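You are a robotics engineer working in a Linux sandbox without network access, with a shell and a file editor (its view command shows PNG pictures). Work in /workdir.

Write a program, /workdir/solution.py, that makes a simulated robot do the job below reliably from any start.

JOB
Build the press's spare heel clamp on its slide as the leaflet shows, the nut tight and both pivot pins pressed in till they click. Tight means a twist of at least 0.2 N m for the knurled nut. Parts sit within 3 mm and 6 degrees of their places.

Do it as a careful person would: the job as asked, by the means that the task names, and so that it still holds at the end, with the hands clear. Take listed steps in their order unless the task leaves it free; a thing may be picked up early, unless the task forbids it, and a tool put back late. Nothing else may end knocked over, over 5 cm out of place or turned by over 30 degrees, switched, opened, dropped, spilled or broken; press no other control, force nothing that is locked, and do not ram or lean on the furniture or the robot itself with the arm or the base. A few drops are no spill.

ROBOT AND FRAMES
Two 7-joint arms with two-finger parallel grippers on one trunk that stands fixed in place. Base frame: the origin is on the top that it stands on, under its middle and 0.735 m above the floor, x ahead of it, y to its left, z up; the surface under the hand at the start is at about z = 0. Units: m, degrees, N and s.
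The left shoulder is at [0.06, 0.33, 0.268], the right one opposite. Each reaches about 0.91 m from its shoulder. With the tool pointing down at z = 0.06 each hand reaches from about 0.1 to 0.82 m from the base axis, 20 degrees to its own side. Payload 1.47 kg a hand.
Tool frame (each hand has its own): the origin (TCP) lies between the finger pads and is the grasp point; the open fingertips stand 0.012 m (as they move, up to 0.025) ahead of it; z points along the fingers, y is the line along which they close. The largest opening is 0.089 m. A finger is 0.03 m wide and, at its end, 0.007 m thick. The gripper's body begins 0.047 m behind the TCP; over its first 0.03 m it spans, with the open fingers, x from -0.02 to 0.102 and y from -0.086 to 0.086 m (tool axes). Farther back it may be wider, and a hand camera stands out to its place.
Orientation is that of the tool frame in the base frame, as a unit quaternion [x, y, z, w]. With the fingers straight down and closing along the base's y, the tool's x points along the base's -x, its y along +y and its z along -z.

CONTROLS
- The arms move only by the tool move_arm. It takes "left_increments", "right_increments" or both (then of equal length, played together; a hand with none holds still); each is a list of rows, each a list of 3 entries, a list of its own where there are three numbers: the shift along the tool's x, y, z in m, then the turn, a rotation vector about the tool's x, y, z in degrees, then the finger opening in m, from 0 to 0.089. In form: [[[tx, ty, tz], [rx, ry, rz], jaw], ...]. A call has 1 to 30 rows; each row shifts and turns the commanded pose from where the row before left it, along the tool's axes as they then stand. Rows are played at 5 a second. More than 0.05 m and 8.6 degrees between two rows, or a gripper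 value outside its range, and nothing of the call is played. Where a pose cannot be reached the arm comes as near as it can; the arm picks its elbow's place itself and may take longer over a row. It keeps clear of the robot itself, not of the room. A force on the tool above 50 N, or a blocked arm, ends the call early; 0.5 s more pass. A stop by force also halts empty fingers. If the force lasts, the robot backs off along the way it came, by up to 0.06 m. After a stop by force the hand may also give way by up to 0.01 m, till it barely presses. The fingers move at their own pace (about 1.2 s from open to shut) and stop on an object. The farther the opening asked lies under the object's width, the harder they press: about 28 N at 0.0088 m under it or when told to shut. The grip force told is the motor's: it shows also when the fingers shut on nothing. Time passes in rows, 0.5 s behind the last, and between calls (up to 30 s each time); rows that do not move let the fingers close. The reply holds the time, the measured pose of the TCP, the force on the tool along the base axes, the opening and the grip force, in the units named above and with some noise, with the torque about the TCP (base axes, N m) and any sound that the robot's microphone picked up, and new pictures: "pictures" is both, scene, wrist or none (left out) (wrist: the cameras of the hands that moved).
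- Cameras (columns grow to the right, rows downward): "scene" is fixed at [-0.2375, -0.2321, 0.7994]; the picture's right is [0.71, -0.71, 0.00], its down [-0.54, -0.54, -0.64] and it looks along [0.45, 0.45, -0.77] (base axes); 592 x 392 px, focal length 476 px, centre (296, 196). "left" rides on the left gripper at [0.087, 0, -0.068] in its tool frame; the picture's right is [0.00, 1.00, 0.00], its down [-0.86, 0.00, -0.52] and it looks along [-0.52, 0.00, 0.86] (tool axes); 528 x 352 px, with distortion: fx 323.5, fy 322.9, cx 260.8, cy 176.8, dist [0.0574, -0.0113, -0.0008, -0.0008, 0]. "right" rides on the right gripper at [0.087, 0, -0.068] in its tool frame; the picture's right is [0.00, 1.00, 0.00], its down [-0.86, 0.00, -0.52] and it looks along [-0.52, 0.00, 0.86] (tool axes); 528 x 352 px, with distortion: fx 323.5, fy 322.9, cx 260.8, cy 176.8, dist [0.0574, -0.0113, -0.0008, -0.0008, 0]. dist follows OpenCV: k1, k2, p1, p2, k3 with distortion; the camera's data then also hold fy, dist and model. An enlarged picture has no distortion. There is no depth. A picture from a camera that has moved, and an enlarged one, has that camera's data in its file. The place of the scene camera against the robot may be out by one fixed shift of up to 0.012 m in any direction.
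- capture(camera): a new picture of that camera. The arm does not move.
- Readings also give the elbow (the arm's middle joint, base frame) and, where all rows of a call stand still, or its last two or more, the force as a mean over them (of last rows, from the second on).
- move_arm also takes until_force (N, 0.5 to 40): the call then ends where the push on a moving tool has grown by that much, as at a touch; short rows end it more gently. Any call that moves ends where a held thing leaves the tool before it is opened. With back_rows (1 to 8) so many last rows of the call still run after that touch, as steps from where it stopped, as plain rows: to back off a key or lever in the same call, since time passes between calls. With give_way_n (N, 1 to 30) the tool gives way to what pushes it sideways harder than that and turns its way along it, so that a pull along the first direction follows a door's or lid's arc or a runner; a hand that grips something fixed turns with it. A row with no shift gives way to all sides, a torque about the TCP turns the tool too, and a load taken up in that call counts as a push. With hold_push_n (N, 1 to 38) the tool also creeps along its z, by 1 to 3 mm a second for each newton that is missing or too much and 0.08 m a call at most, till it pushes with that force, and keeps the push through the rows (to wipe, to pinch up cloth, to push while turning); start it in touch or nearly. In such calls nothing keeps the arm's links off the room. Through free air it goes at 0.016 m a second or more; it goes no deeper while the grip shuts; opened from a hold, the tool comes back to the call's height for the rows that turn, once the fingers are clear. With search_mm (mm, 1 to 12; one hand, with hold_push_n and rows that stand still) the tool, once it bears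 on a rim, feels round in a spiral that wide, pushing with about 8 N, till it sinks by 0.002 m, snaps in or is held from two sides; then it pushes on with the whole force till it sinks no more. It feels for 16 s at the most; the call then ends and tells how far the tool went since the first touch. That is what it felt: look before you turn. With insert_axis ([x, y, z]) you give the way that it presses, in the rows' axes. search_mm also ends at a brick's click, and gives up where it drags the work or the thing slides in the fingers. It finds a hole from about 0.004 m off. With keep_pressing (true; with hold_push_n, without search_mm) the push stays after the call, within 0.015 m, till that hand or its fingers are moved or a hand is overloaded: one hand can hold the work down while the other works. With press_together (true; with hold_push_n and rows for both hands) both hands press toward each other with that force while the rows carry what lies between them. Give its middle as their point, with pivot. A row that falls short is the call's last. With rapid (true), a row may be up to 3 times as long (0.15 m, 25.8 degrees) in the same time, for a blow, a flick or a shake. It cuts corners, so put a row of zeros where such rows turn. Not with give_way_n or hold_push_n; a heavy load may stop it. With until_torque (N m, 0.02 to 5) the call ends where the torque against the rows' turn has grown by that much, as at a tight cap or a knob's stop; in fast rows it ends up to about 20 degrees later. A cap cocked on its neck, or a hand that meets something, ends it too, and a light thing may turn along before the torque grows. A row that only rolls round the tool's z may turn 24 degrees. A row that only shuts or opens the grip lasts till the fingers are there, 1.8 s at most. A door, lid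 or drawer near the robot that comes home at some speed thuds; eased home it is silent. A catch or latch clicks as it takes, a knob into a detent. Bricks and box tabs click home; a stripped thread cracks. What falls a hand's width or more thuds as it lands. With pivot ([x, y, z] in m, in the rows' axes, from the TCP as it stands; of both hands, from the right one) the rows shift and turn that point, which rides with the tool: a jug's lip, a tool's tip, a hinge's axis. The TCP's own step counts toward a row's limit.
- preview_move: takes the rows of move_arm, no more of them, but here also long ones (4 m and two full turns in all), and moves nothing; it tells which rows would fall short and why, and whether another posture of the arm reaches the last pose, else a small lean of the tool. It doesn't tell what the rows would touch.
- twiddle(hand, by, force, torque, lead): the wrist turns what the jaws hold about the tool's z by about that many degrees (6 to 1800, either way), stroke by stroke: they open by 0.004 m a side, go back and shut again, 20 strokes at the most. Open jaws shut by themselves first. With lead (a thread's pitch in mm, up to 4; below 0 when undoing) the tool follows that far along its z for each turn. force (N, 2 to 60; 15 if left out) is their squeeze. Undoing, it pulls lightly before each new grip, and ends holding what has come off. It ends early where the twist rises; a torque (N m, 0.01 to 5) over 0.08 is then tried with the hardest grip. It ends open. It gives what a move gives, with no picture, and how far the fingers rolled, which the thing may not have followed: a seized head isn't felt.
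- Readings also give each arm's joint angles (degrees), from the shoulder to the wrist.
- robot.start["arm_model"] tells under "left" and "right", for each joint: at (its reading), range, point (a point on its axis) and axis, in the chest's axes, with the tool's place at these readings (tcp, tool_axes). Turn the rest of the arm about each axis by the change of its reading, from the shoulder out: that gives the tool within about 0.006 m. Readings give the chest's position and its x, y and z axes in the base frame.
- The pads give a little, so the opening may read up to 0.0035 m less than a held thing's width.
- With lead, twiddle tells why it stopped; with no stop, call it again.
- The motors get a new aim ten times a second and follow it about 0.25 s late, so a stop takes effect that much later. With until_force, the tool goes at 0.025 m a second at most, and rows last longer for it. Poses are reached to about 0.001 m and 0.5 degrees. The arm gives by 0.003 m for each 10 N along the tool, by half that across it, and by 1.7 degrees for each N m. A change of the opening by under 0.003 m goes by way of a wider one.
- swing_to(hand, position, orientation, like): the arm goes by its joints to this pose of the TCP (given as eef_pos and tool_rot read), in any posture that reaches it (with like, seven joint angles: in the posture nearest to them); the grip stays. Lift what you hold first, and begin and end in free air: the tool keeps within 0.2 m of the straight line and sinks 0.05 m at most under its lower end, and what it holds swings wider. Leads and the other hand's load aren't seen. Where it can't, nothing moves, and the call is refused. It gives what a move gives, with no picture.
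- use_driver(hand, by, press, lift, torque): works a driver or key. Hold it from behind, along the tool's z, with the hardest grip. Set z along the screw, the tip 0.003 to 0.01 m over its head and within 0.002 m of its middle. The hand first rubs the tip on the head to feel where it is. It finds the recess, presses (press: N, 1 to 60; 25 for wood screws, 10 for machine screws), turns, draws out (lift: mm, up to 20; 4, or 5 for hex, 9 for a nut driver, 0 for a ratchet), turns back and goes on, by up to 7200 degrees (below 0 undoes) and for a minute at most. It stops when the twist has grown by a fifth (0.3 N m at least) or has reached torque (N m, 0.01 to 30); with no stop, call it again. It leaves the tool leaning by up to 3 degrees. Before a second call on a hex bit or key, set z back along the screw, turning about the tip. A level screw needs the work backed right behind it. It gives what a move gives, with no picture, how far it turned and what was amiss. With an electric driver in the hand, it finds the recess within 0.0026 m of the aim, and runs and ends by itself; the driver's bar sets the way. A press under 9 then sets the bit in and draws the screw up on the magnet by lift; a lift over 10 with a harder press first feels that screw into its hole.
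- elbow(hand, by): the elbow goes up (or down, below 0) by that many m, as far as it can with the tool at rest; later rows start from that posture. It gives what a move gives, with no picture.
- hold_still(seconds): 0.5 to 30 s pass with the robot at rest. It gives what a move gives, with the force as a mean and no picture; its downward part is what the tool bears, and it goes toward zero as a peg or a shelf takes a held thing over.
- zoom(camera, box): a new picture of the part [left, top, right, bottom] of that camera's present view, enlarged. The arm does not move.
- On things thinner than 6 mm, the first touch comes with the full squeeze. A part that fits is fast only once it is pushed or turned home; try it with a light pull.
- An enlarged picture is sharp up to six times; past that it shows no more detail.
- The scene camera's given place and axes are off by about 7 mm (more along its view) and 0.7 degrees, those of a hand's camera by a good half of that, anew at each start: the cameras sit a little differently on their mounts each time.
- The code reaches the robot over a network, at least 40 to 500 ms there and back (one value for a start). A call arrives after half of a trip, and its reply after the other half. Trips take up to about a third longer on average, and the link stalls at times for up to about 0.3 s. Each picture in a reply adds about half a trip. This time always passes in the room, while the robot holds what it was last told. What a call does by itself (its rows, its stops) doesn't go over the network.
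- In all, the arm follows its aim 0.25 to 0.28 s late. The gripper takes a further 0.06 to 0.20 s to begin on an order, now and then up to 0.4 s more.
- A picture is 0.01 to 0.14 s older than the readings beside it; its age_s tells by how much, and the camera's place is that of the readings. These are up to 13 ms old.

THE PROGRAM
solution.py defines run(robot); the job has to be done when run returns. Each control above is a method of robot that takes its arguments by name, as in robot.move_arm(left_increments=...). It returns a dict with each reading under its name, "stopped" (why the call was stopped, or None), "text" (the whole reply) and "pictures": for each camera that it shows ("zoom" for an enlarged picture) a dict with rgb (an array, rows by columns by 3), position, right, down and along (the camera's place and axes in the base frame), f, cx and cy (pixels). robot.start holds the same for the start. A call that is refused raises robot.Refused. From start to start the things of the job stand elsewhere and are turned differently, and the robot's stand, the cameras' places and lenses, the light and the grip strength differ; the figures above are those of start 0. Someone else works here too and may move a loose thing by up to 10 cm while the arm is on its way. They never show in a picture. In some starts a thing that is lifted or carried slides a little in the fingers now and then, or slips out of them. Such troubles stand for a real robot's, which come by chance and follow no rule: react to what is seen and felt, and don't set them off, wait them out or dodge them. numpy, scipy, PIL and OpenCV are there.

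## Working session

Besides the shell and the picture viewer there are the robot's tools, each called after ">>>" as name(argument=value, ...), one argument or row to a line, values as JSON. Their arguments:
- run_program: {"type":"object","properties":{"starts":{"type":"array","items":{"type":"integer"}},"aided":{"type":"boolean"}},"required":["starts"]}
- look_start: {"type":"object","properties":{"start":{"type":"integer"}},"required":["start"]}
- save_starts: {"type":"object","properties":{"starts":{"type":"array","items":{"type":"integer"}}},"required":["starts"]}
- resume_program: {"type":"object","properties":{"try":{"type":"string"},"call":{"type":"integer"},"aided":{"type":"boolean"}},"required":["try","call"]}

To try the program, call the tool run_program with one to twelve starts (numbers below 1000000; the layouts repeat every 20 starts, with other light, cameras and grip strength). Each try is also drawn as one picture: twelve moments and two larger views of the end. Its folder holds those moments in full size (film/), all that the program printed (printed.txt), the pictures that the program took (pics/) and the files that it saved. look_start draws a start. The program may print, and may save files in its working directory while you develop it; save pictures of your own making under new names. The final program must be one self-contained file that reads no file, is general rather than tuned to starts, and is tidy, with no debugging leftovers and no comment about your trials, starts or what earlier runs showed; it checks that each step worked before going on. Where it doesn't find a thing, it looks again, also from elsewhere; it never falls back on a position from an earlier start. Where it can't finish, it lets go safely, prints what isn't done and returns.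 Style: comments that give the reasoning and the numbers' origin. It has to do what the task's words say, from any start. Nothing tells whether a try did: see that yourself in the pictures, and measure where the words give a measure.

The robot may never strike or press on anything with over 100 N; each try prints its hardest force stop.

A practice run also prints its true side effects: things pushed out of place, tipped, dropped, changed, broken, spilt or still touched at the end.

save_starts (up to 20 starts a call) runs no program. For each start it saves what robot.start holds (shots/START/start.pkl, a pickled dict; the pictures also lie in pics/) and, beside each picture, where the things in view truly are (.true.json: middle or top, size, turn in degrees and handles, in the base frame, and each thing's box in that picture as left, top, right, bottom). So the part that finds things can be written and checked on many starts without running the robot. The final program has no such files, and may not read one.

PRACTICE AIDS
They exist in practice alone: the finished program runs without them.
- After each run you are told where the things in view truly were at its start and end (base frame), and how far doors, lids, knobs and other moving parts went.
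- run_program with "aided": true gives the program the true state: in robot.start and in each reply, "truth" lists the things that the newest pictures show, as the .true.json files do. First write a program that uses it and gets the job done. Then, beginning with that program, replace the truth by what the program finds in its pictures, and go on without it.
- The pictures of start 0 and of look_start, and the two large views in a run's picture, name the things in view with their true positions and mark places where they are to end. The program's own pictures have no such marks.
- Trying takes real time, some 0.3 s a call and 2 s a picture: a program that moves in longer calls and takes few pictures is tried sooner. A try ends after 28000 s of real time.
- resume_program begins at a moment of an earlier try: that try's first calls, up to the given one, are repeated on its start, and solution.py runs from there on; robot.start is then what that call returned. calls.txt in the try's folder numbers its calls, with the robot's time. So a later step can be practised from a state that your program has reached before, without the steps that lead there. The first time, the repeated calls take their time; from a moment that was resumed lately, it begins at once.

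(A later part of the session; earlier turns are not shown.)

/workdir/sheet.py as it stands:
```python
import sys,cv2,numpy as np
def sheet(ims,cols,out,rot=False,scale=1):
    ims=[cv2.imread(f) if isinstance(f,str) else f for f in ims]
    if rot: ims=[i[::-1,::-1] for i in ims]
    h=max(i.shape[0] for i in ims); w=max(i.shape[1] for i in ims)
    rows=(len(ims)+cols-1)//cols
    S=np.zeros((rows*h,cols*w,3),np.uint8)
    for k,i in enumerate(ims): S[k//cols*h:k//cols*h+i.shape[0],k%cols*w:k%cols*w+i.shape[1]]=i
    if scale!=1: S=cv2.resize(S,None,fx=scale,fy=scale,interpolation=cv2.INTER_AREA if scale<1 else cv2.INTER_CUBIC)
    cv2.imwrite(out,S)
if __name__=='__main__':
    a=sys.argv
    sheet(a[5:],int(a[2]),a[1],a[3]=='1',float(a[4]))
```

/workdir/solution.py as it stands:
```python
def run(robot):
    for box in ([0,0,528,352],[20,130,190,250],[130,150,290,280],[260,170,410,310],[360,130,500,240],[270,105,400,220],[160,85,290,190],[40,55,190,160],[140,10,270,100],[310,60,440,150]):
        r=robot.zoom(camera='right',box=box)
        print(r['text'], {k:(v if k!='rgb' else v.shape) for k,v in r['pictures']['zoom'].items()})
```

View /workdir/pics/leaf.png

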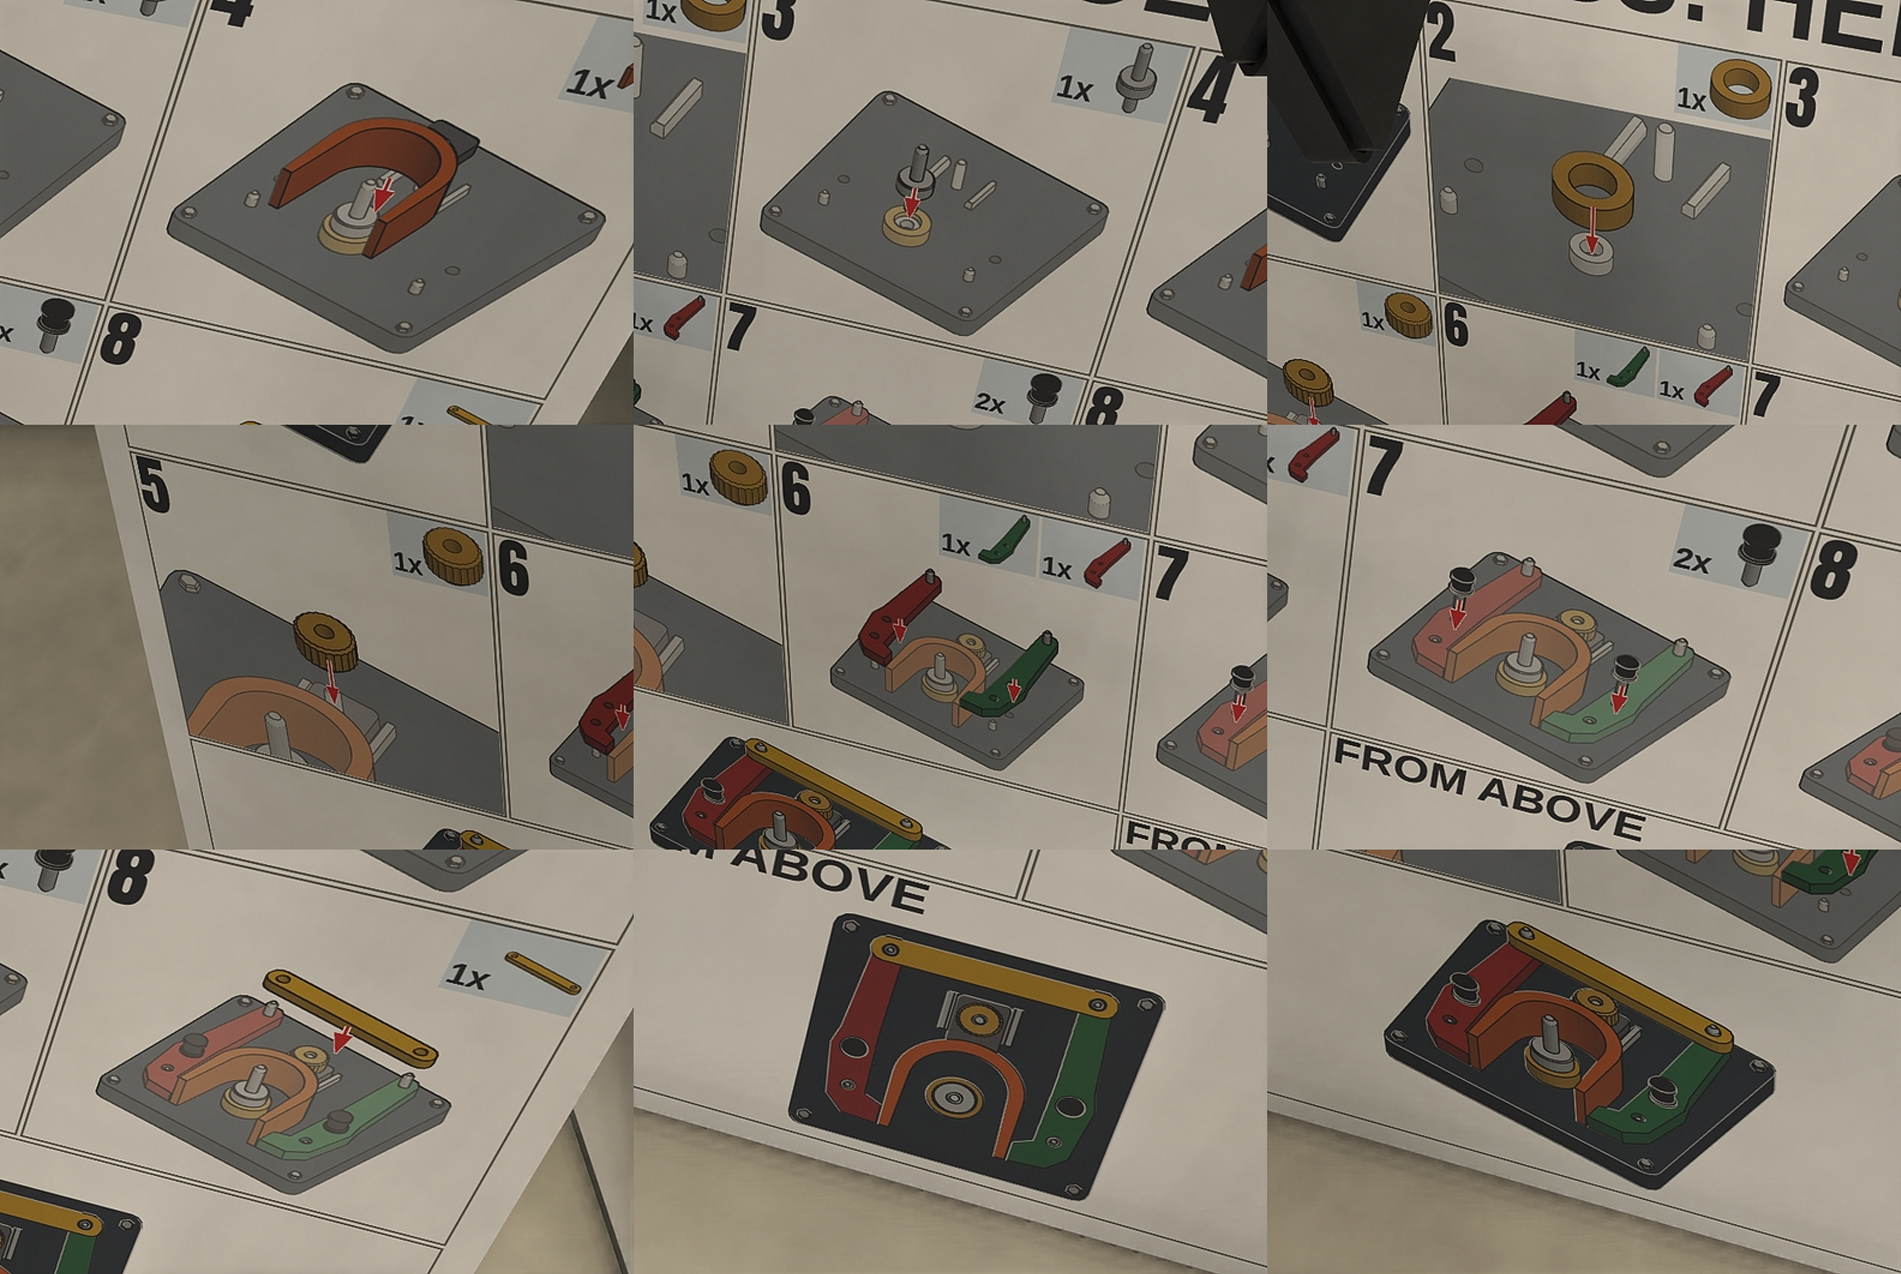

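```bash
cd /workdir; cat > xlib.py <<'E'
import numpy as np, cv2, pickle, time
from scipy.spatial.transform import Rotation as Rot
def down(yaw, tilt=0.0):
    c,s=np.cos(np.radians(yaw)),np.sin(np.radians(yaw))
    return np.array([[c,s,0],[s,-c,0],[0,0,-1.0]])@Rot.from_euler('y',tilt,degrees=True).as_matrix()
class X:
    def __init__(s,robot):
        s.r=robot; s.last=robot.start; s.jaw={'left':.089,'right':.089}; s.log=[]
    def pose(s,h): return np.array(s.last[h+'_eef_pos']),Rot.from_quat(s.last[h+'_tool_rot']).as_matrix()
    def rows(s,h,p,R,jaw,step=.04,turn=8):
        p0,R0=s.pose(h); rv=Rot.from_matrix(R0.T@R).as_rotvec()
        n=max(1,int(np.ceil(max(np.linalg.norm(p-p0)/step,np.degrees(np.linalg.norm(rv))/turn))))
        return [[list(map(float,(R0@Rot.from_rotvec(rv*k/n).as_matrix()).T@(p-p0)/n)),list(map(float,np.degrees(rv)/n)),jaw] for k in range(n)]
    def go(s,h,p,R,jaw=None,step=.04,**kw):
        if jaw is not None: s.jaw[h]=jaw
        rows=s.rows(h,np.array(p,float),R,s.jaw[h],step)
        for k in range(0,len(rows),30):
            s.last=s.r.move_arm(**{h+'_increments':rows[k:k+30]},**kw)
        q,Q=s.pose(h)
        print(h,'t',s.last['t'],'err',np.round((q-p)*1e3,1),np.round(np.degrees(Rot.from_matrix(Q@R.T).as_rotvec()),2),s.last['stopped'],s.last[h+'_joint angles'])
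        return s.last
    def look(s,h,tgt,yaw,dist,pitch):
        # pitch: angle of the view from vertical
        R=down(yaw,31.2-pitch)
        al=R@np.array([-.518,0,.8555])
        return s.go(h,np.array(tgt)-al*dist-R@np.array([.087,0,-.068]),R)
    def zoom(s,h,tgt=None,half=None,tag=''):
        box=[0,0,528,352]
        if tgt is not None:
            p,R=s.pose(h); v=R.T@(np.array(tgt)-p)-np.array([.087,0,-.068])
            z=v@[-.518,0,.8555]; u=260.8+323.5*v[1]/z; w=176.8+323*(v@[-.8555,0,-.518])/z; k=323*half/z
            box=[max(0,int(u-1.5*k)),max(0,int(w-k)),min(528,int(u+1.5*k)),min(352,int(w+k))]
        r=s.r.zoom(camera=h,box=box)
        s.log.append(dict(tag=tag,hand=h,pic=r['pictures']['zoom'],read={k:v for k,v in s.last.items() if k!='pictures'},truth=r.get('truth'),box=box))
        return r
    def save(s): pickle.dump(s.log,open('log.pkl','wb'))
E
cat xlib.py > solution.py; cat >> solution.py <<'E'
def run(robot):
    x=X(robot)
    print([a for a in dir(robot) if not a.startswith('_')])
    r=robot.preview_move(right_increments=x.rows('right',np.array([.25,.1,.1]),down(180),.089,1,90)); print(r)
    r=robot.preview_move(right_increments=x.rows('right',np.array([.15,-.33,.05]),down(180),.089,.1,90)); print(r)
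    r=robot.preview_move(right_increments=x.rows('right',np.array([.089,-.049,.05]),down(180),.089,.2,90)); print(r)
    x.go('left',[.3,.6,.3],down(180))
    x.go('right',[.33,0,.33],down(180))
    C=[.255,.07,.012]
    for yaw,pitch,d in ((-150,20,.28),(-120,5,.28),(-90,30,.26),(-40,20,.28),(10,10,.3),(60,25,.28),(100,10,.28)):
        x.look('right',C,yaw,d,pitch); r=x.zoom('right',tag='plate')
    print({k:v for k,v in r.items() if k!='pictures'})
    print(x.last['text'])
    x.save()
E
```

```text
(no output)
```

>>> run_program(
  starts=[0],
  aided=true,
)

```text
start 0: the program ran to its end; ended at 19 s after 19 calls; force stops 0; side effects: none; picture: runs/004_start0/film.png
truly, at the start (base frame, m): height ring middle [0.233, -0.069, 0.006], turned 167.0 degrees; last pin middle [0.102, -0.1, 0.038], turned -165.0 degrees; heel band middle [0.219, 0.454, 0.018], turned -105.0 degrees; clamp arm middle [0.28, 0.231, 0.014], turned -98.0 degrees; clamp arm middle [0.273, 0.337, 0.014], turned -88.0 degrees; tie bar middle [0.315, -0.106, 0.005], turned -86.0 degrees; knurled nut middle [0.265, -0.142, 0.009], turned -143.0 degrees; pivot pin middle [0.089, -0.049, 0.024], turned -165.0 degrees; pivot pin middle [0.116, -0.15, 0.024], turned -165.0 degrees; heel clamp leaflet middle [0.537, 0.016, 0.133], turned -105.0 degrees
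truly, at the end (base frame, m): height ring middle [0.233, -0.069, 0.006], turned 167.0 degrees; last pin middle [0.102, -0.1, 0.038], turned -165.0 degrees; heel band middle [0.219, 0.454, 0.018], turned -105.0 degrees; clamp arm middle [0.28, 0.231, 0.014], turned -98.0 degrees; clamp arm middle [0.273, 0.337, 0.014], turned -88.0 degrees; tie bar middle [0.315, -0.106, 0.005], turned -86.0 degrees; knurled nut middle [0.265, -0.142, 0.009], turned -143.0 degrees; pivot pin middle [0.089, -0.049, 0.024], turned -165.0 degrees; pivot pin middle [0.116, -0.15, 0.024], turned -165.0 degrees; pin block middle [0.102, -0.1, 0.014], turned -75.0 degrees; heel clamp leaflet middle [0.537, 0.016, 0.133], turned -105.0 degrees
 of its own': '', 'truth': [{'name': 'height ring', 'centre': [0.233, -0.069, 0.006], 'size': [0.036, 0.036, 0.012], 'yaw': 167.0, 'tilt': 0, 'foot_top_z': [0.0, 0.012]}, {'name': 'last pin', 'centre': [0.102, -0.1, 0.038], 'size': [0.028, 0.028, 0.068], 'yaw': -165.0, 'tilt': 0, 'foot_top_z': [0.004, 0.072]}, {'name': 'heel band', 'centre': [0.219, 0.454, 0.018], 'size': [0.082, 0.13, 0.036], 'yaw': -105.0, 'tilt': 0, 'foot_top_z': [0.0, 0.036]}, {'name': 'clamp arm', 'centre': [0.28, 0.231, 0.014], 'size': [0.041, 0.161, 0.027], 'yaw': -98.0, 'tilt': 0, 'foot_top_z': [0.0, 0.027]}, {'name': 'clamp arm', 'centre': [0.273, 0.337, 0.014], 'size': [0.041, 0.161, 0.027], 'yaw': -88.0, 'tilt': 0, 'foot_top_z': [0.0, 0.027]}, {'name': 'tie bar', 'centre': [0.315, -0.106, 0.005], 'size': [0.148, 0.02, 0.01], 'yaw': -86.0, 'tilt': 0, 'foot_top_z': [0.0, 0.01]}, {'name': 'knurled nut', 'centre': [0.265, -0.142, 0.009], 'size': [0.028, 0.028, 0.018], 'yaw': -143.0, 'tilt': 0, 'foot_top_z': [0.0, 0.018]}, {'name': 'pivot pin', 'centre': [0.089, -0.049, 0.024], 'size':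 [0.018, 0.018, 0.04], 'yaw': -165.0, 'tilt': 0, 'foot_top_z': [0.004, 0.044]}, {'name': 'pivot pin', 'centre': [0.116, -0.15, 0.024], 'size': [0.018, 0.018, 0.04], 'yaw': -165.0, 'tilt': 0, 'foot_top_z': [0.004, 0.044]}, {'name': 'pin block', 'centre': [0.102, -0.1, 0.014], 'size': [0.15, 0.044, 0.028], 'yaw': -75.0, 'tilt': 0, 'foot_top_z': [0.0, 0.028]}, {'name': 'heel clamp leaflet', 'centre': [0.537, 0.016, 0.133], 'size': [0.42, 0.193, 0.265], 'yaw': -105.0, 'tilt': 0, 'foot_top_z': [0.0, 0.265]}]}
t: 18.6
left_eef_pos: [0.2996, 0.5981, 0.3002]
left_tool_rot: [0.0, 1.0, 0.0, 0.0]
left_wrist_force: [0.1, -0.1, -0.2]
left_moment: [0.0, 0.0, 0.01]
left_width: 0.0886
left_finger_force: 0.1
left_joint angles: [-60.3, -23.7, 9.9, 127.8, 4.1, 75.6, 127.8]
left_elbow: [0.0348, 0.2646, 0.5594]
right_eef_pos: [0.2649, 0.0398, 0.1784]
right_tool_rot: [0.837, -0.544, 0.05, 0.022]
right_wrist_force: [0.9, 0.4, -0.7]
right_moment: [-0.03, -0.02, 0.03]
right_width: 0.0888
right_finger_force: 0.2
right_joint angles: [2.1, 105.3, 124.8, 120.4, -86.9, 133.8, -175.4]
right_elbow: [0.3508, -0.2787, 0.222]
right hand out of reach, approached as far as the arm can: row 1 (row 1: joint 7 at its end (1 is at the shoulder); short by 0.002 m and 8.0 degrees)
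right joints allow a turn about the tool's z of: [350.0, 0.0]
chest position: [0.0001, 0.0001, 0.2679]
chest axes: [[1.0, 0.0, 0.0], [0.0, 1.0, 0.0], [0.0, 0.0, 1.0]]
```

```bash
cd /workdir; cut -c1-1100 runs/004_start0/printed.txt | head -13; python3 sheet.py pics/a.png 4 0 0.9 $(ls runs/004_start0/pics/*zoom*.png)
```

```text
['Refused', 'start']
{'stopped': None, 'text': 'every row is in reach', 'every row is in reach': '', 'truth': [{'name': 'height ring', 'centre': [0.233, -0.069, 0.006], 'size': [0.036, 0.036, 0.012], 'yaw': 167.0, 'tilt': 0, 'foot_top_z': [0.0, 0.012]}, {'name': 'last pin', 'centre': [0.102, -0.1, 0.038], 'size': [0.028, 0.028, 0.068], 'yaw': -165.0, 'tilt': 0, 'foot_top_z': [0.004, 0.072]}, {'name': 'heel band', 'centre': [0.219, 0.454, 0.018], 'size': [0.082, 0.13, 0.036], 'yaw': -105.0, 'tilt': 0, 'foot_top_z': [0.0, 0.036]}, {'name': 'clamp arm', 'centre': [0.28, 0.231, 0.014], 'size': [0.041, 0.161, 0.027], 'yaw': -98.0, 'tilt': 0, 'foot_top_z': [0.0, 0.027]}, {'name': 'clamp arm', 'centre': [0.273, 0.337, 0.014], 'size': [0.041, 0.161, 0.027], 'yaw': -88.0, 'tilt': 0, 'foot_top_z': [0.0, 0.027]}, {'name': 'tie bar', 'centre': [0.315, -0.106, 0.005], 'size': [0.148, 0.02, 0.01], 'yaw': -86.0, 'tilt': 0, 'foot_top_z': [0.0, 0.01]}, {'name': 'knurled nut', 'centre': [0.265, -0.142, 0.009], 'size': [0.028, 0.028, 0.018], 'yaw': -143.0, 'tilt': 0, 'foot_top_z': [0.0, 0.018]}, {'name': 'pivot pin', 'cent
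{'stopped': None, 'text': "right hand would fall short: row 5, 6 (row 5: the arm would meet the robot's body; short by 0.018 m and 0.0 degrees; no clear posture reaches the last pose from here)", 'right hand would fall short': "row 5, 6 (row 5: the arm would meet the robot's body; short by 0.018 m and 0.0 degrees; no clear posture reaches the last pose from here)", 'truth': [{'name': 'height ring', 'centre': [0.233, -0.069, 0.006], 'size': [0.036, 0.036, 0.012], 'yaw': 167.0, 'tilt': 0, 'foot_top_z': [0.0, 0.012]}, {'name': 'last pin', 'centre': [0.102, -0.1, 0.038], 'size': [0.028, 0.028, 0.068], 'yaw': -165.0, 'tilt': 0, 'foot_top_z': [0.004, 0.072]}, {'name': 'heel band', 'centre': [0.219, 0.454, 0.018], 'size': [0.082, 0.13, 0.036], 'yaw': -105.0, 'tilt': 0, 'foot_top_z': [0.0, 0.036]}, {'name': 'clamp arm', 'centre': [0.28, 0.231, 0.014], 'size': [0.041, 0.161, 0.027], 'yaw': -98.0, 'tilt': 0, 'foot_top_z': [0.0, 0.027]}, {'name': 'clamp arm', 'centre': [0.273, 0.337, 0.014], 'size': [0.041, 0.161, 0.027], 'yaw': -88.0, 'tilt': 0, 'foot_top_z': [0.0, 0.027]}, {'name': 'tie bar',
{'stopped': None, 'text': 'every row is in reach', 'every row is in reach': '', 'truth': [{'name': 'height ring', 'centre': [0.233, -0.069, 0.006], 'size': [0.036, 0.036, 0.012], 'yaw': 167.0, 'tilt': 0, 'foot_top_z': [0.0, 0.012]}, {'name': 'last pin', 'centre': [0.102, -0.1, 0.038], 'size': [0.028, 0.028, 0.068], 'yaw': -165.0, 'tilt': 0, 'foot_top_z': [0.004, 0.072]}, {'name': 'heel band', 'centre': [0.219, 0.454, 0.018], 'size': [0.082, 0.13, 0.036], 'yaw': -105.0, 'tilt': 0, 'foot_top_z': [0.0, 0.036]}, {'name': 'clamp arm', 'centre': [0.28, 0.231, 0.014], 'size': [0.041, 0.161, 0.027], 'yaw': -98.0, 'tilt': 0, 'foot_top_z': [0.0, 0.027]}, {'name': 'clamp arm', 'centre': [0.273, 0.337,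 0.014], 'size': [0.041, 0.161, 0.027], 'yaw': -88.0, 'tilt': 0, 'foot_top_z': [0.0, 0.027]}, {'name': 'tie bar', 'centre': [0.315, -0.106, 0.005], 'size': [0.148, 0.02, 0.01], 'yaw': -86.0, 'tilt': 0, 'foot_top_z': [0.0, 0.01]}, {'name': 'knurled nut', 'centre': [0.265, -0.142, 0.009], 'size': [0.028, 0.028, 0.018], 'yaw': -143.0, 'tilt': 0, 'foot_top_z': [0.0, 0.018]}, {'name': 'pivot pin', 'cent
left t 3.8 err [-0.8 -1.5  0.3] [0. 0. 0.] None [-60.3, -23.7, 9.9, 127.8, 4.1, 75.6, 127.7]
right t 5.5 err [-0.9 -1.1 -0.8] [-0.   -0.11 -0.11] None [34.7, -11.0, 14.4, 111.7, 2.7, 78.9, -131.6]
right t 7.3 err [ 1.  -1.2  2. ] [-0.12  0.18  0.17] None [42.2, 1.1, 20.5, 120.3, 6.1, 68.4, -150.3]
right t 9.6 err [-1.   1.  -0.2] [0.33 0.01 0.03] None [44.7, 24.9, 22.8, 90.8, -5.9, 92.0, -171.2]
right t 11.9 err [-0.6  0.3  1.2] [ 0.07 -0.16 -0.16] None [-33.3, 39.5, 104.0, 132.0, -42.4, 67.5, -175.1]
right t 14.0 err [ -8.3 -15.  -13.4] [  4.8    2.53 -26.35] None [-1.0, 101.2, 121.7, 120.6, -83.8, 128.9, -175.4]
right t 15.5 err [ 14.2 -29.4 -34.2] [  8.51  13.78 -75.24] None [2.1, 105.3, 124.9, 120.4, -86.9, 133.8, -175.4]
right t 17.0 err [ -9.7 -64.1 -10.4] [ 1.2400e+00 -4.0000e-02 -1.2598e+02] None [2.1, 105.3, 124.8, 120.4, -86.9, 133.8, -175.4]
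right t 18.6 err [  8.5 -22.4 -14.5] [  -5.     21.32 -164.53] None [2.1, 105.3, 124.8, 120.4, -86.9, 133.8, -175.4]
```

View /workdir/pics/a.png

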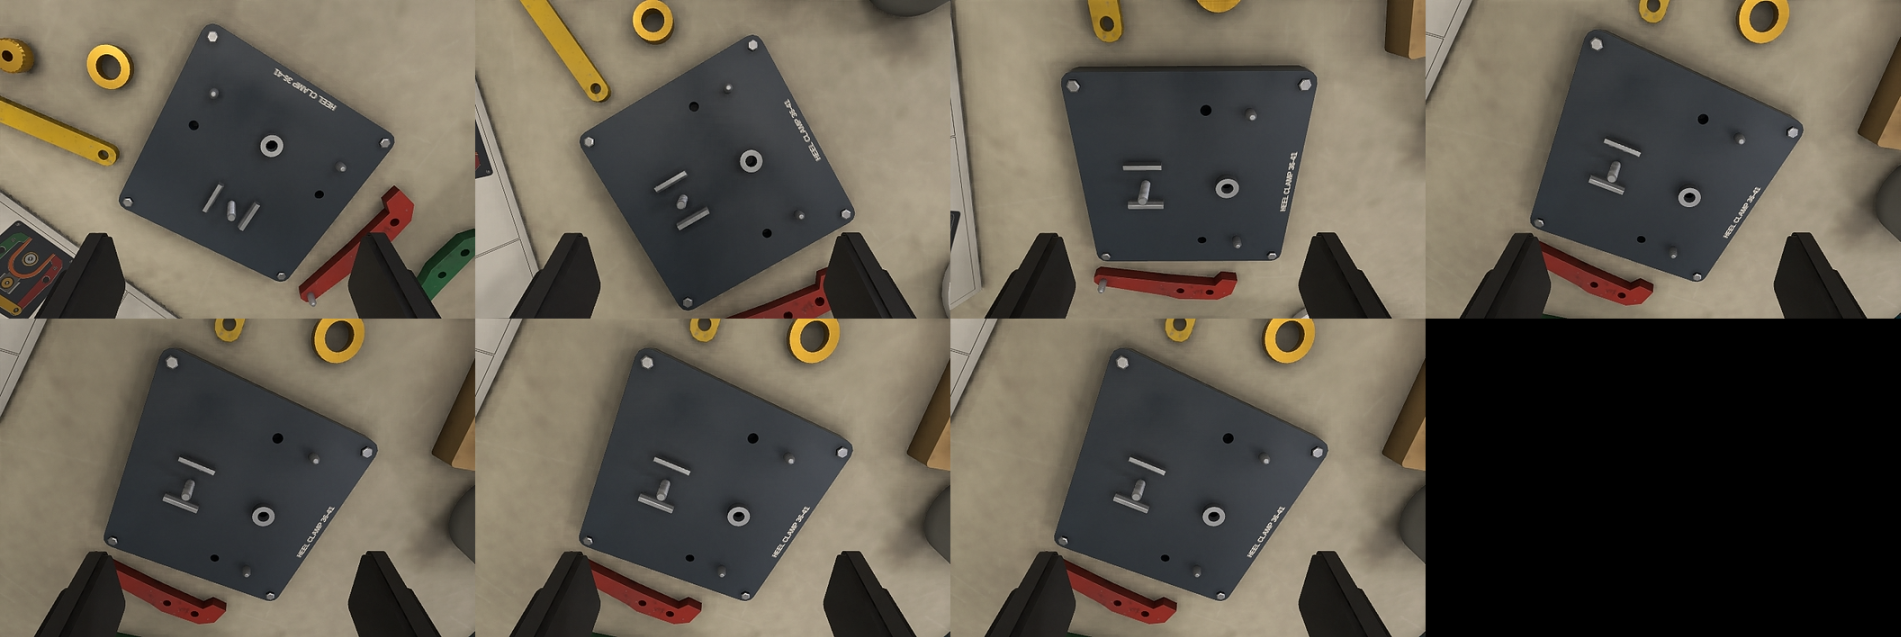

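```bash
cd /workdir; cat >> xlib.py <<'E'
SH={'left':np.array([.06,.33]),'right':np.array([.06,-.33])}
def wrap(a): return (a+180)%360-180
def _rows(s,h,p,R,jaw,step=.04,turn=8):
    p0,R0=s.pose(h)
    def dec(p,R):
        yaw=np.degrees(np.arctan2(R[1,0]+R[0,1],R[0,0]-R[1,1])); d=p[:2]-SH[h]; az=np.degrees(np.arctan2(d[1],d[0]))
        return az+wrap(yaw-az), Rot.from_matrix(down(yaw).T@R).as_rotvec()
    y0,t0=dec(p0,R0); y1,t1=dec(p,R)
    n=max(1,int(np.ceil(max(np.linalg.norm(p-p0)/step,np.hypot(y1-y0,np.degrees(np.linalg.norm(t1-t0)))/turn))))
    Rs=[down(y0+(y1-y0)*k/n)@Rot.from_rotvec(t0+(t1-t0)*k/n).as_matrix() for k in range(n+1)]
    return [[list(map(float,Rs[k].T@(p-p0)/n)),list(map(float,Rot.from_matrix(Rs[k].T@Rs[k+1]).as_rotvec(degrees=True))),jaw] for k in range(n)]+[[[0,0,0],[0,0,0],jaw]]*2
X.rows=_rows
E
cat xlib.py > solution.py; cat >> solution.py <<'E'
def run(robot):
    x=X(robot)
    x.go('left',[.3,.6,.3],down(180))
    x.go('right',[.33,0,.33],down(180))
    C=[.255,.07,.012]
    for yaw,pitch,d in ((190,25,.27),(150,0,.27),(110,35,.25),(60,20,.27),(0,5,.27),(-40,35,.27),(-70,15,.26)):
        x.look('right',C,yaw,d,pitch); r=x.zoom('right',tag='plate')
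        x.zoom('right',[.29,.06,.02],.04,tag='plate'); x.zoom('right',[.22,.04,.02],.045,tag='plate')
    for yaw,pitch,d in ((-50,45,.2),(30,10,.2),(140,35,.2)):
        x.look('right',[.27,-.105,.005],yaw,d,pitch)
        x.zoom('right',[.233,-.069,.006],.025,'ring'); x.zoom('right',[.265,-.142,.009],.022,'nut'); x.zoom('right',[.315,-.106,.005],.07,'bar')
    for yaw,pitch,d in ((15,15,.22),(30,55,.2),(-20,40,.2)):
        x.look('right',[.102,-.1,.04],yaw,d,pitch)
        x.zoom('right',tag='block');x.zoom('right',[.102,-.1,.048],.03,'last'); x.zoom('right',[.116,-.15,.036],.02,'pivot')
    x.go('right',[.3,-.1,.15],down(90))
    p0,R0=x.pose('right')
    for ax in range(3):
        o=[]
        for st in [.3]*5+[-.3]*7+[0,.3,.3]:
            v=[0,0,0]; v[ax]=st/1e3
            x.last=robot.move_arm(right_increments=[[v,[0,0,0],.089]])
            o.append(R0.T@(x.pose('right')[0]-p0)*1e3)
        print(np.round(np.array(o).T,1))
    x.go('right',[.3,-.4,.3],down(90))
    for yaw,pitch,d in ((110,30,.25),(40,5,.25),(-30,30,.25),(-100,35,.25)):
        x.look('left',[.275,.285,.01],yaw,d,pitch)
        x.zoom('left',[.28,.231,.01],.08,'red'); x.zoom('left',[.273,.337,.01],.08,'green')
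        x.look('left',C,yaw-20,d+.02,pitch); x.zoom('left',tag='plate')
    for yaw,pitch,d in ((-70,35,.22),(0,30,.22),(60,3,.24),(140,40,.22)):
        x.look('left',[.219,.454,.018],yaw,d,pitch); x.zoom('left',[.219,.454,.018],.07,'band')
    for j in (.089,.06,.036,.02,.01,0):
        x.go('left',[.35,.45,.12],down(120),j); x.last=robot.hold_still(seconds=1); x.zoom('left',tag='jaw'); print(j,x.last['left_width'],x.last['left_finger_force'])
    x.save()
E
```

```text
(no output)
```

>>> run_program(
  starts=[0],
)

```text
start 0: the program ran to its end; ended at 179 s after 147 calls; force stops 0; side effects: none; picture: runs/005_start0/film.png
truly, at the start (base frame, m): height ring middle [0.233, -0.069, 0.006], turned 167.0 degrees; last pin middle [0.102, -0.1, 0.038], turned -165.0 degrees; heel band middle [0.219, 0.454, 0.018], turned -105.0 degrees; clamp arm middle [0.28, 0.231, 0.014], turned -98.0 degrees; clamp arm middle [0.273, 0.337, 0.014], turned -88.0 degrees; tie bar middle [0.315, -0.106, 0.005], turned -86.0 degrees; knurled nut middle [0.265, -0.142, 0.009], turned -143.0 degrees; pivot pin middle [0.089, -0.049, 0.024], turned -165.0 degrees; pivot pin middle [0.116, -0.15, 0.024], turned -165.0 degrees; heel clamp leaflet middle [0.537, 0.016, 0.133], turned -105.0 degrees
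truly, at the end (base frame, m): height ring middle [0.233, -0.069, 0.006], turned 167.0 degrees; last pin middle [0.102, -0.1, 0.038], turned -165.0 degrees; heel band middle [0.219, 0.454, 0.018], turned -105.0 degrees; clamp arm middle [0.28, 0.231, 0.014], turned -98.0 degrees; clamp arm middle [0.273, 0.337, 0.014], turned -88.0 degrees; tie bar middle [0.315, -0.106, 0.005], turned -86.0 degrees; knurled nut middle [0.265, -0.142, 0.009], turned -143.0 degrees; pivot pin middle [0.089, -0.049, 0.024], turned -165.0 degrees; pivot pin middle [0.116, -0.15, 0.024], turned -165.0 degrees; brass tube middle [0.214, -0.39, 0.018], turned 180.0 degrees; brass tube middle [0.174, -0.39, 0.018], turned 180.0 degrees; cedar heel block middle [0.292, -0.256, 0.025], turned 4.0 degrees; shoe tree leaflet middle [0.519, -0.47, 0.133], turned -90.0 degrees; tube rest middle [0.195, -0.39, 0.009], turned -90.0 degrees; cedar toe block middle [0.298, -0.549, 0.026], turned -168.0 degrees; cedar side wing middle [0.194, -0.572, 0.024], turned -43.0 degrees
  -0.2]
 [ 0.   0.   0.8  1.5  1.4  1.4  1.4  0.5  0.6 -0.1 -0.1 -0.1 -0.1  0.2
   0.2]
 [-0.7 -0.7 -0.8 -0.9 -0.9 -0.9 -0.9 -0.8 -0.8 -0.6 -0.7 -0.7 -0.7 -1.9
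  -1.8]]
[[-0.1 -0.1  0.3  0.2  0.2  0.2  0.2  1.   0.1  0.2  0.9  0.9  0.9  0.3
   0.3]
 [-0.2 -0.1  0.4  0.3  0.3  0.3  0.5 -0.4  0.5  0.4  1.1  1.1  1.1  0.5
   0.4]
 [-0.6 -0.7  0.9  0.9  0.9  0.9 -0.2 -0.3  0.   0.  -1.1 -1.  -1.  -0.9
  -0.9]]
right t 114.4 err [-0.6  0.  -1.1] [ 0.16 -0.   -0.16] None [35.8, -58.5, -31.7, 141.0, -26.5, 92.9, -73.3]
left t 117.5 err [2.4 0.8 0.1] [-0.13  0.01  0.36] None [-19.4, -59.6, 22.6, 169.7, 19.7, 69.4, 95.5]
left t 120.9 err [-2.1  0.9 -0.5] [-0.15 -0.08 -0.16] None [-2.4, -48.1, 45.9, 153.8, 33.9, 68.5, 107.8]
left t 124.4 err [ 0.3 -0.2 -0.6] [0.31 0.22 0.2 ] None [20.9, -73.6, 30.1, 178.5, 4.0, 64.5, 71.0]
left t 127.7 err [ 0.4 -0.1  2.4] [ 0.03 -0.09 -0.24] None [19.6, -42.8, 51.7, 153.5, 7.7, 53.1, 78.8]
left t 130.8 err [-0.8 -1.3 -0.5] [-0.09 -0.2  -0.13] None [23.4, -41.8, -9.1, 164.3, -6.9, 56.0, -9.8]
left t 134.2 err [ 0.1 -0.4 -2.1] [0.01 0.18 0.2 ] None [42.2, -15.3, 10.1, 142.3, 3.5, 51.8, 0.1]
left t 137.3 err [-0.3  2.   0.5] [ 0.16 -0.26  0.25] None [39.5, -48.4, -11.6, 167.1, -13.9, 62.7, -61.3]
left t 140.6 err [-1.1 -2.1  1.5] [-0.17  0.39  0.01] None [59.6, -16.4, 4.6, 143.0, -1.7, 55.4, -55.0]
left t 144.6 err [ 2.2  0.5 -0.2] [-0.08 -0.1  -0.12] None [6.3, -66.2, -32.7, 173.1, -34.8, 73.3, -66.6]
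left t 148.0 err [0.9 0.7 0.7] [ 0.23  0.05 -0.11] None [-9.8, -54.7, -27.2, 170.4, -24.6, 62.1, -14.8]
left t 150.6 err [18.1 11.6 -4.7] [ -8.14   7.02 -23.06] None [14.9, -115.5, -43.1, 181.0, -56.8, 103.3, 47.9]
left t 155.1 err [-1.2 -0.1 -0.6] [-0.06  0.03 -0.26] None [-7.2, -84.8, -55.5, 170.5, -47.9, 85.3, 124.5]
left t 157.8 err [ 2.7  0.3 -0.3] [ 0.45 -0.13 -0.  ] None [45.0, -48.4, -66.6, 152.8, -50.8, 62.9, 137.1]
0.089 0.0886 0.0
left t 161.5 err [-1.  -0.1 -0.6] [ 0.02  0.26 -0.  ] None [44.4, -48.8, -66.3, 153.1, -50.4, 63.4, 136.7]
0.06 0.06 0.0
left t 165.2 err [ 0.4 -0.1  0.3] [ 0.02  0.26 -0.  ] None [44.6, -48.6, -66.3, 152.8, -50.2, 63.5, 136.7]
0.036 0.0359 0.0
left t 169.0 err [-1.1 -0.3  0.2] [-0.37 -0.18 -0.  ] None [43.9, -49.2, -66.2, 153.2, -50.3, 63.3, 136.4]
0.02 0.0199 0.1
left t 172.7 err [-0.6  0.5  0. ] [ 0.3  -0.17 -0.  ] None [44.0, -48.7, -65.9, 153.3, -50.7, 63.2, 136.8]
0.01 0.0101 0.1
left t 176.5 err [0.5 0.  0.1] [ 0.02  0.26 -0.  ] None [44.6, -48.5, -66.3, 152.8, -50.1, 63.3, 136.6]
0 0.0 23.0
```

```bash
cd /workdir; head -28 runs/005_start0/printed.txt | cut -c1-150; python3 -c "
import pickle;from sheet import *
L=pickle.load(open('runs/005_start0/log.pkl','rb'))
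print([(i,l['tag']) for i,l in enumerate(L)])
sheet([l['pic']['rgb'][...,::-1] for l in L if l['tag'] in ('ring','nut','bar','block','last','pivot')],6,'pics/a.png',scale=.62)
sheet([l['pic']['rgb'][...,::-1] for l in L if l['tag'] in ('red','band')]+[L[i]['pic']['rgb'][...,::-1] for i in (7,8,-4,-1)],4,'pics/b.png',scale=.9)
"
```

```text
left t 2.5 err [-1.6 -0.3  0.1] [0. 0. 0.] None [-60.4, -23.6, 9.8, 127.7, 4.0, 75.6, 127.6]
right t 4.5 err [-0.6 -1.1 -0.7] [ 0.    0.   -0.11] None [34.7, -10.9, 14.4, 111.6, 2.7, 79.0, -131.7]
right t 6.8 err [ 1.4 -1.3  1.8] [-0.25 -0.12  0.01] None [42.2, -2.9, 22.8, 127.4, 7.0, 59.2, -128.8]
right t 10.6 err [-1.7  2.  -1.1] [0.36 0.17 0.07] None [31.8, 4.3, 13.8, 123.4, 32.9, 64.8, -122.0]
right t 14.6 err [ 0.6  0.4 -0.1] [-0.12 -0.17  0.05] None [47.0, 10.3, 23.5, 117.4, -8.0, 56.5, -35.1]
right t 18.6 err [ 0.5 -0.5 -0.7] [-0.06  0.17 -0.06] None [42.7, -5.1, 21.0, 133.8, 1.9, 39.9, 2.6]
right t 22.8 err [-0.8 -0.4 -0.1] [-0.03 -0.15  0.11] None [32.6, -9.5, 43.8, 136.6, -26.5, 46.9, 94.0]
right t 26.8 err [ 0.9  0.1 -0. ] [-0.    0.11 -0.02] None [23.7, -3.2, 30.0, 130.1, 7.0, 52.6, 89.5]
right t 30.5 err [0.1 1.2 0.9] [-0.15  0.02 -0.02] None [32.8, 9.9, 38.1, 115.1, -17.1, 71.0, 148.7]
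right t 34.3 err [-2.5  1.  -2.3] [ 0.27  0.03 -0.21] None [27.8, -18.0, 4.8, 158.8, 22.9, 43.0, 65.2]
right t 39.1 err [ 1.6 -0.9  1.2] [0.12 0.1  0.11] None [43.6, -40.3, 10.8, 179.8, -3.1, 20.3, 25.7]
right t 44.8 err [ 0.3 -1.1 -0.9] [ 0.   -0.1   0.12] None [74.2, -21.5, -22.3, 158.8, -17.5, 42.7, -73.8]
right t 50.7 err [-0.5  0.6 -0.4] [-0.01 -0.14 -0.15] None [65.7, -60.5, 32.1, 170.3, 14.2, 60.6, 63.0]
right t 54.6 err [-1.1  1.4  0.2] [-0.04  0.2  -0.15] None [55.7, -12.7, 5.5, 146.9, 14.5, 67.3, 22.8]
right t 58.7 err [ 1. -1.  1.] [-0.26 -0.02  0.15] None [50.2, -46.3, 14.6, 168.2, 21.9, 60.8, 68.7]
right t 64.2 err [ 0.2  0.  -1.1] [ 0.08 -0.08  0.16] None [57.2, -21.2, -13.5, 151.4, -6.3, 49.3, -41.4]
[[ 0.5  0.5  1.4  2.1  2.1  1.3  1.3 -0.2 -0.1 -0.1 -0.1 -0.1 -0.1 -0.1
  -0.1]
 [ 0.6  0.6  0.   0.7  0.8  0.3  0.3  0.1  0.   0.   0.   0.   0.   0.
   0. ]
 [ 0.3  0.3 -1.1 -0.7 -0.8 -1.  -1.  -0.7 -0.7 -0.7 -0.7 -0.7 -0.7 -0.7
  -0.7]]
[[-0.1 -0.1  0.6 -0.1 -0.  -0.  -0.   0.8  0.7 -0.1 -0.1 -0.1 -0.1 -0.2
  -0.2]
 [ 0.   0.   0.8  1.5  1.4  1.4  1.4  0.5  0.6 -0.1 -0.1 -0.1 -0.1  0.2
   0.2]
 [-0.7 -0.7 -0.8 -0.9 -0.9 -0.9 -0.9 -0.8 -0.8 -0.6 -0.7 -0.7 -0.7 -1.9
  -1.8]]
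[(0, 'plate'), (1, 'plate'), (2, 'plate'), (3, 'plate'), (4, 'plate'), (5, 'plate'), (6, 'plate'), (7, 'plate'), (8, 'plate'), (9, 'plate'), (10, 'plate'), (11, 'plate'), (12, 'plate'), (13, 'plate'), (14, 'plate'), (15, 'plate'), (16, 'plate'), (17, 'plate'), (18, 'plate'), (19, 'plate'), (20, 'plate'), (21, 'ring'), (22, 'nut'), (23, 'bar'), (24, 'ring'), (25, 'nut'), (26, 'bar'), (27, 'ring'), (28, 'nut'), (29, 'bar'), (30, 'block'), (31, 'last'), (32, 'pivot'), (33, 'block'), (34, 'last'), (35, 'pivot'), (36, 'block'), (37, 'last'), (38, 'pivot'), (39, 'red'), (40, 'green'), (41, 'plate'), (42, 'red'), (43, 'green'), (44, 'plate'), (45, 'red'), (46, 'green'), (47, 'plate'), (48, 'red'), (49, 'green'), (50, 'plate'), (51, 'band'), (52, 'band'), (53, 'band'), (54, 'band'), (55, 'jaw'), (56, 'jaw'), (57, 'jaw'), (58, 'jaw'), (59, 'jaw'), (60, 'jaw')]
```

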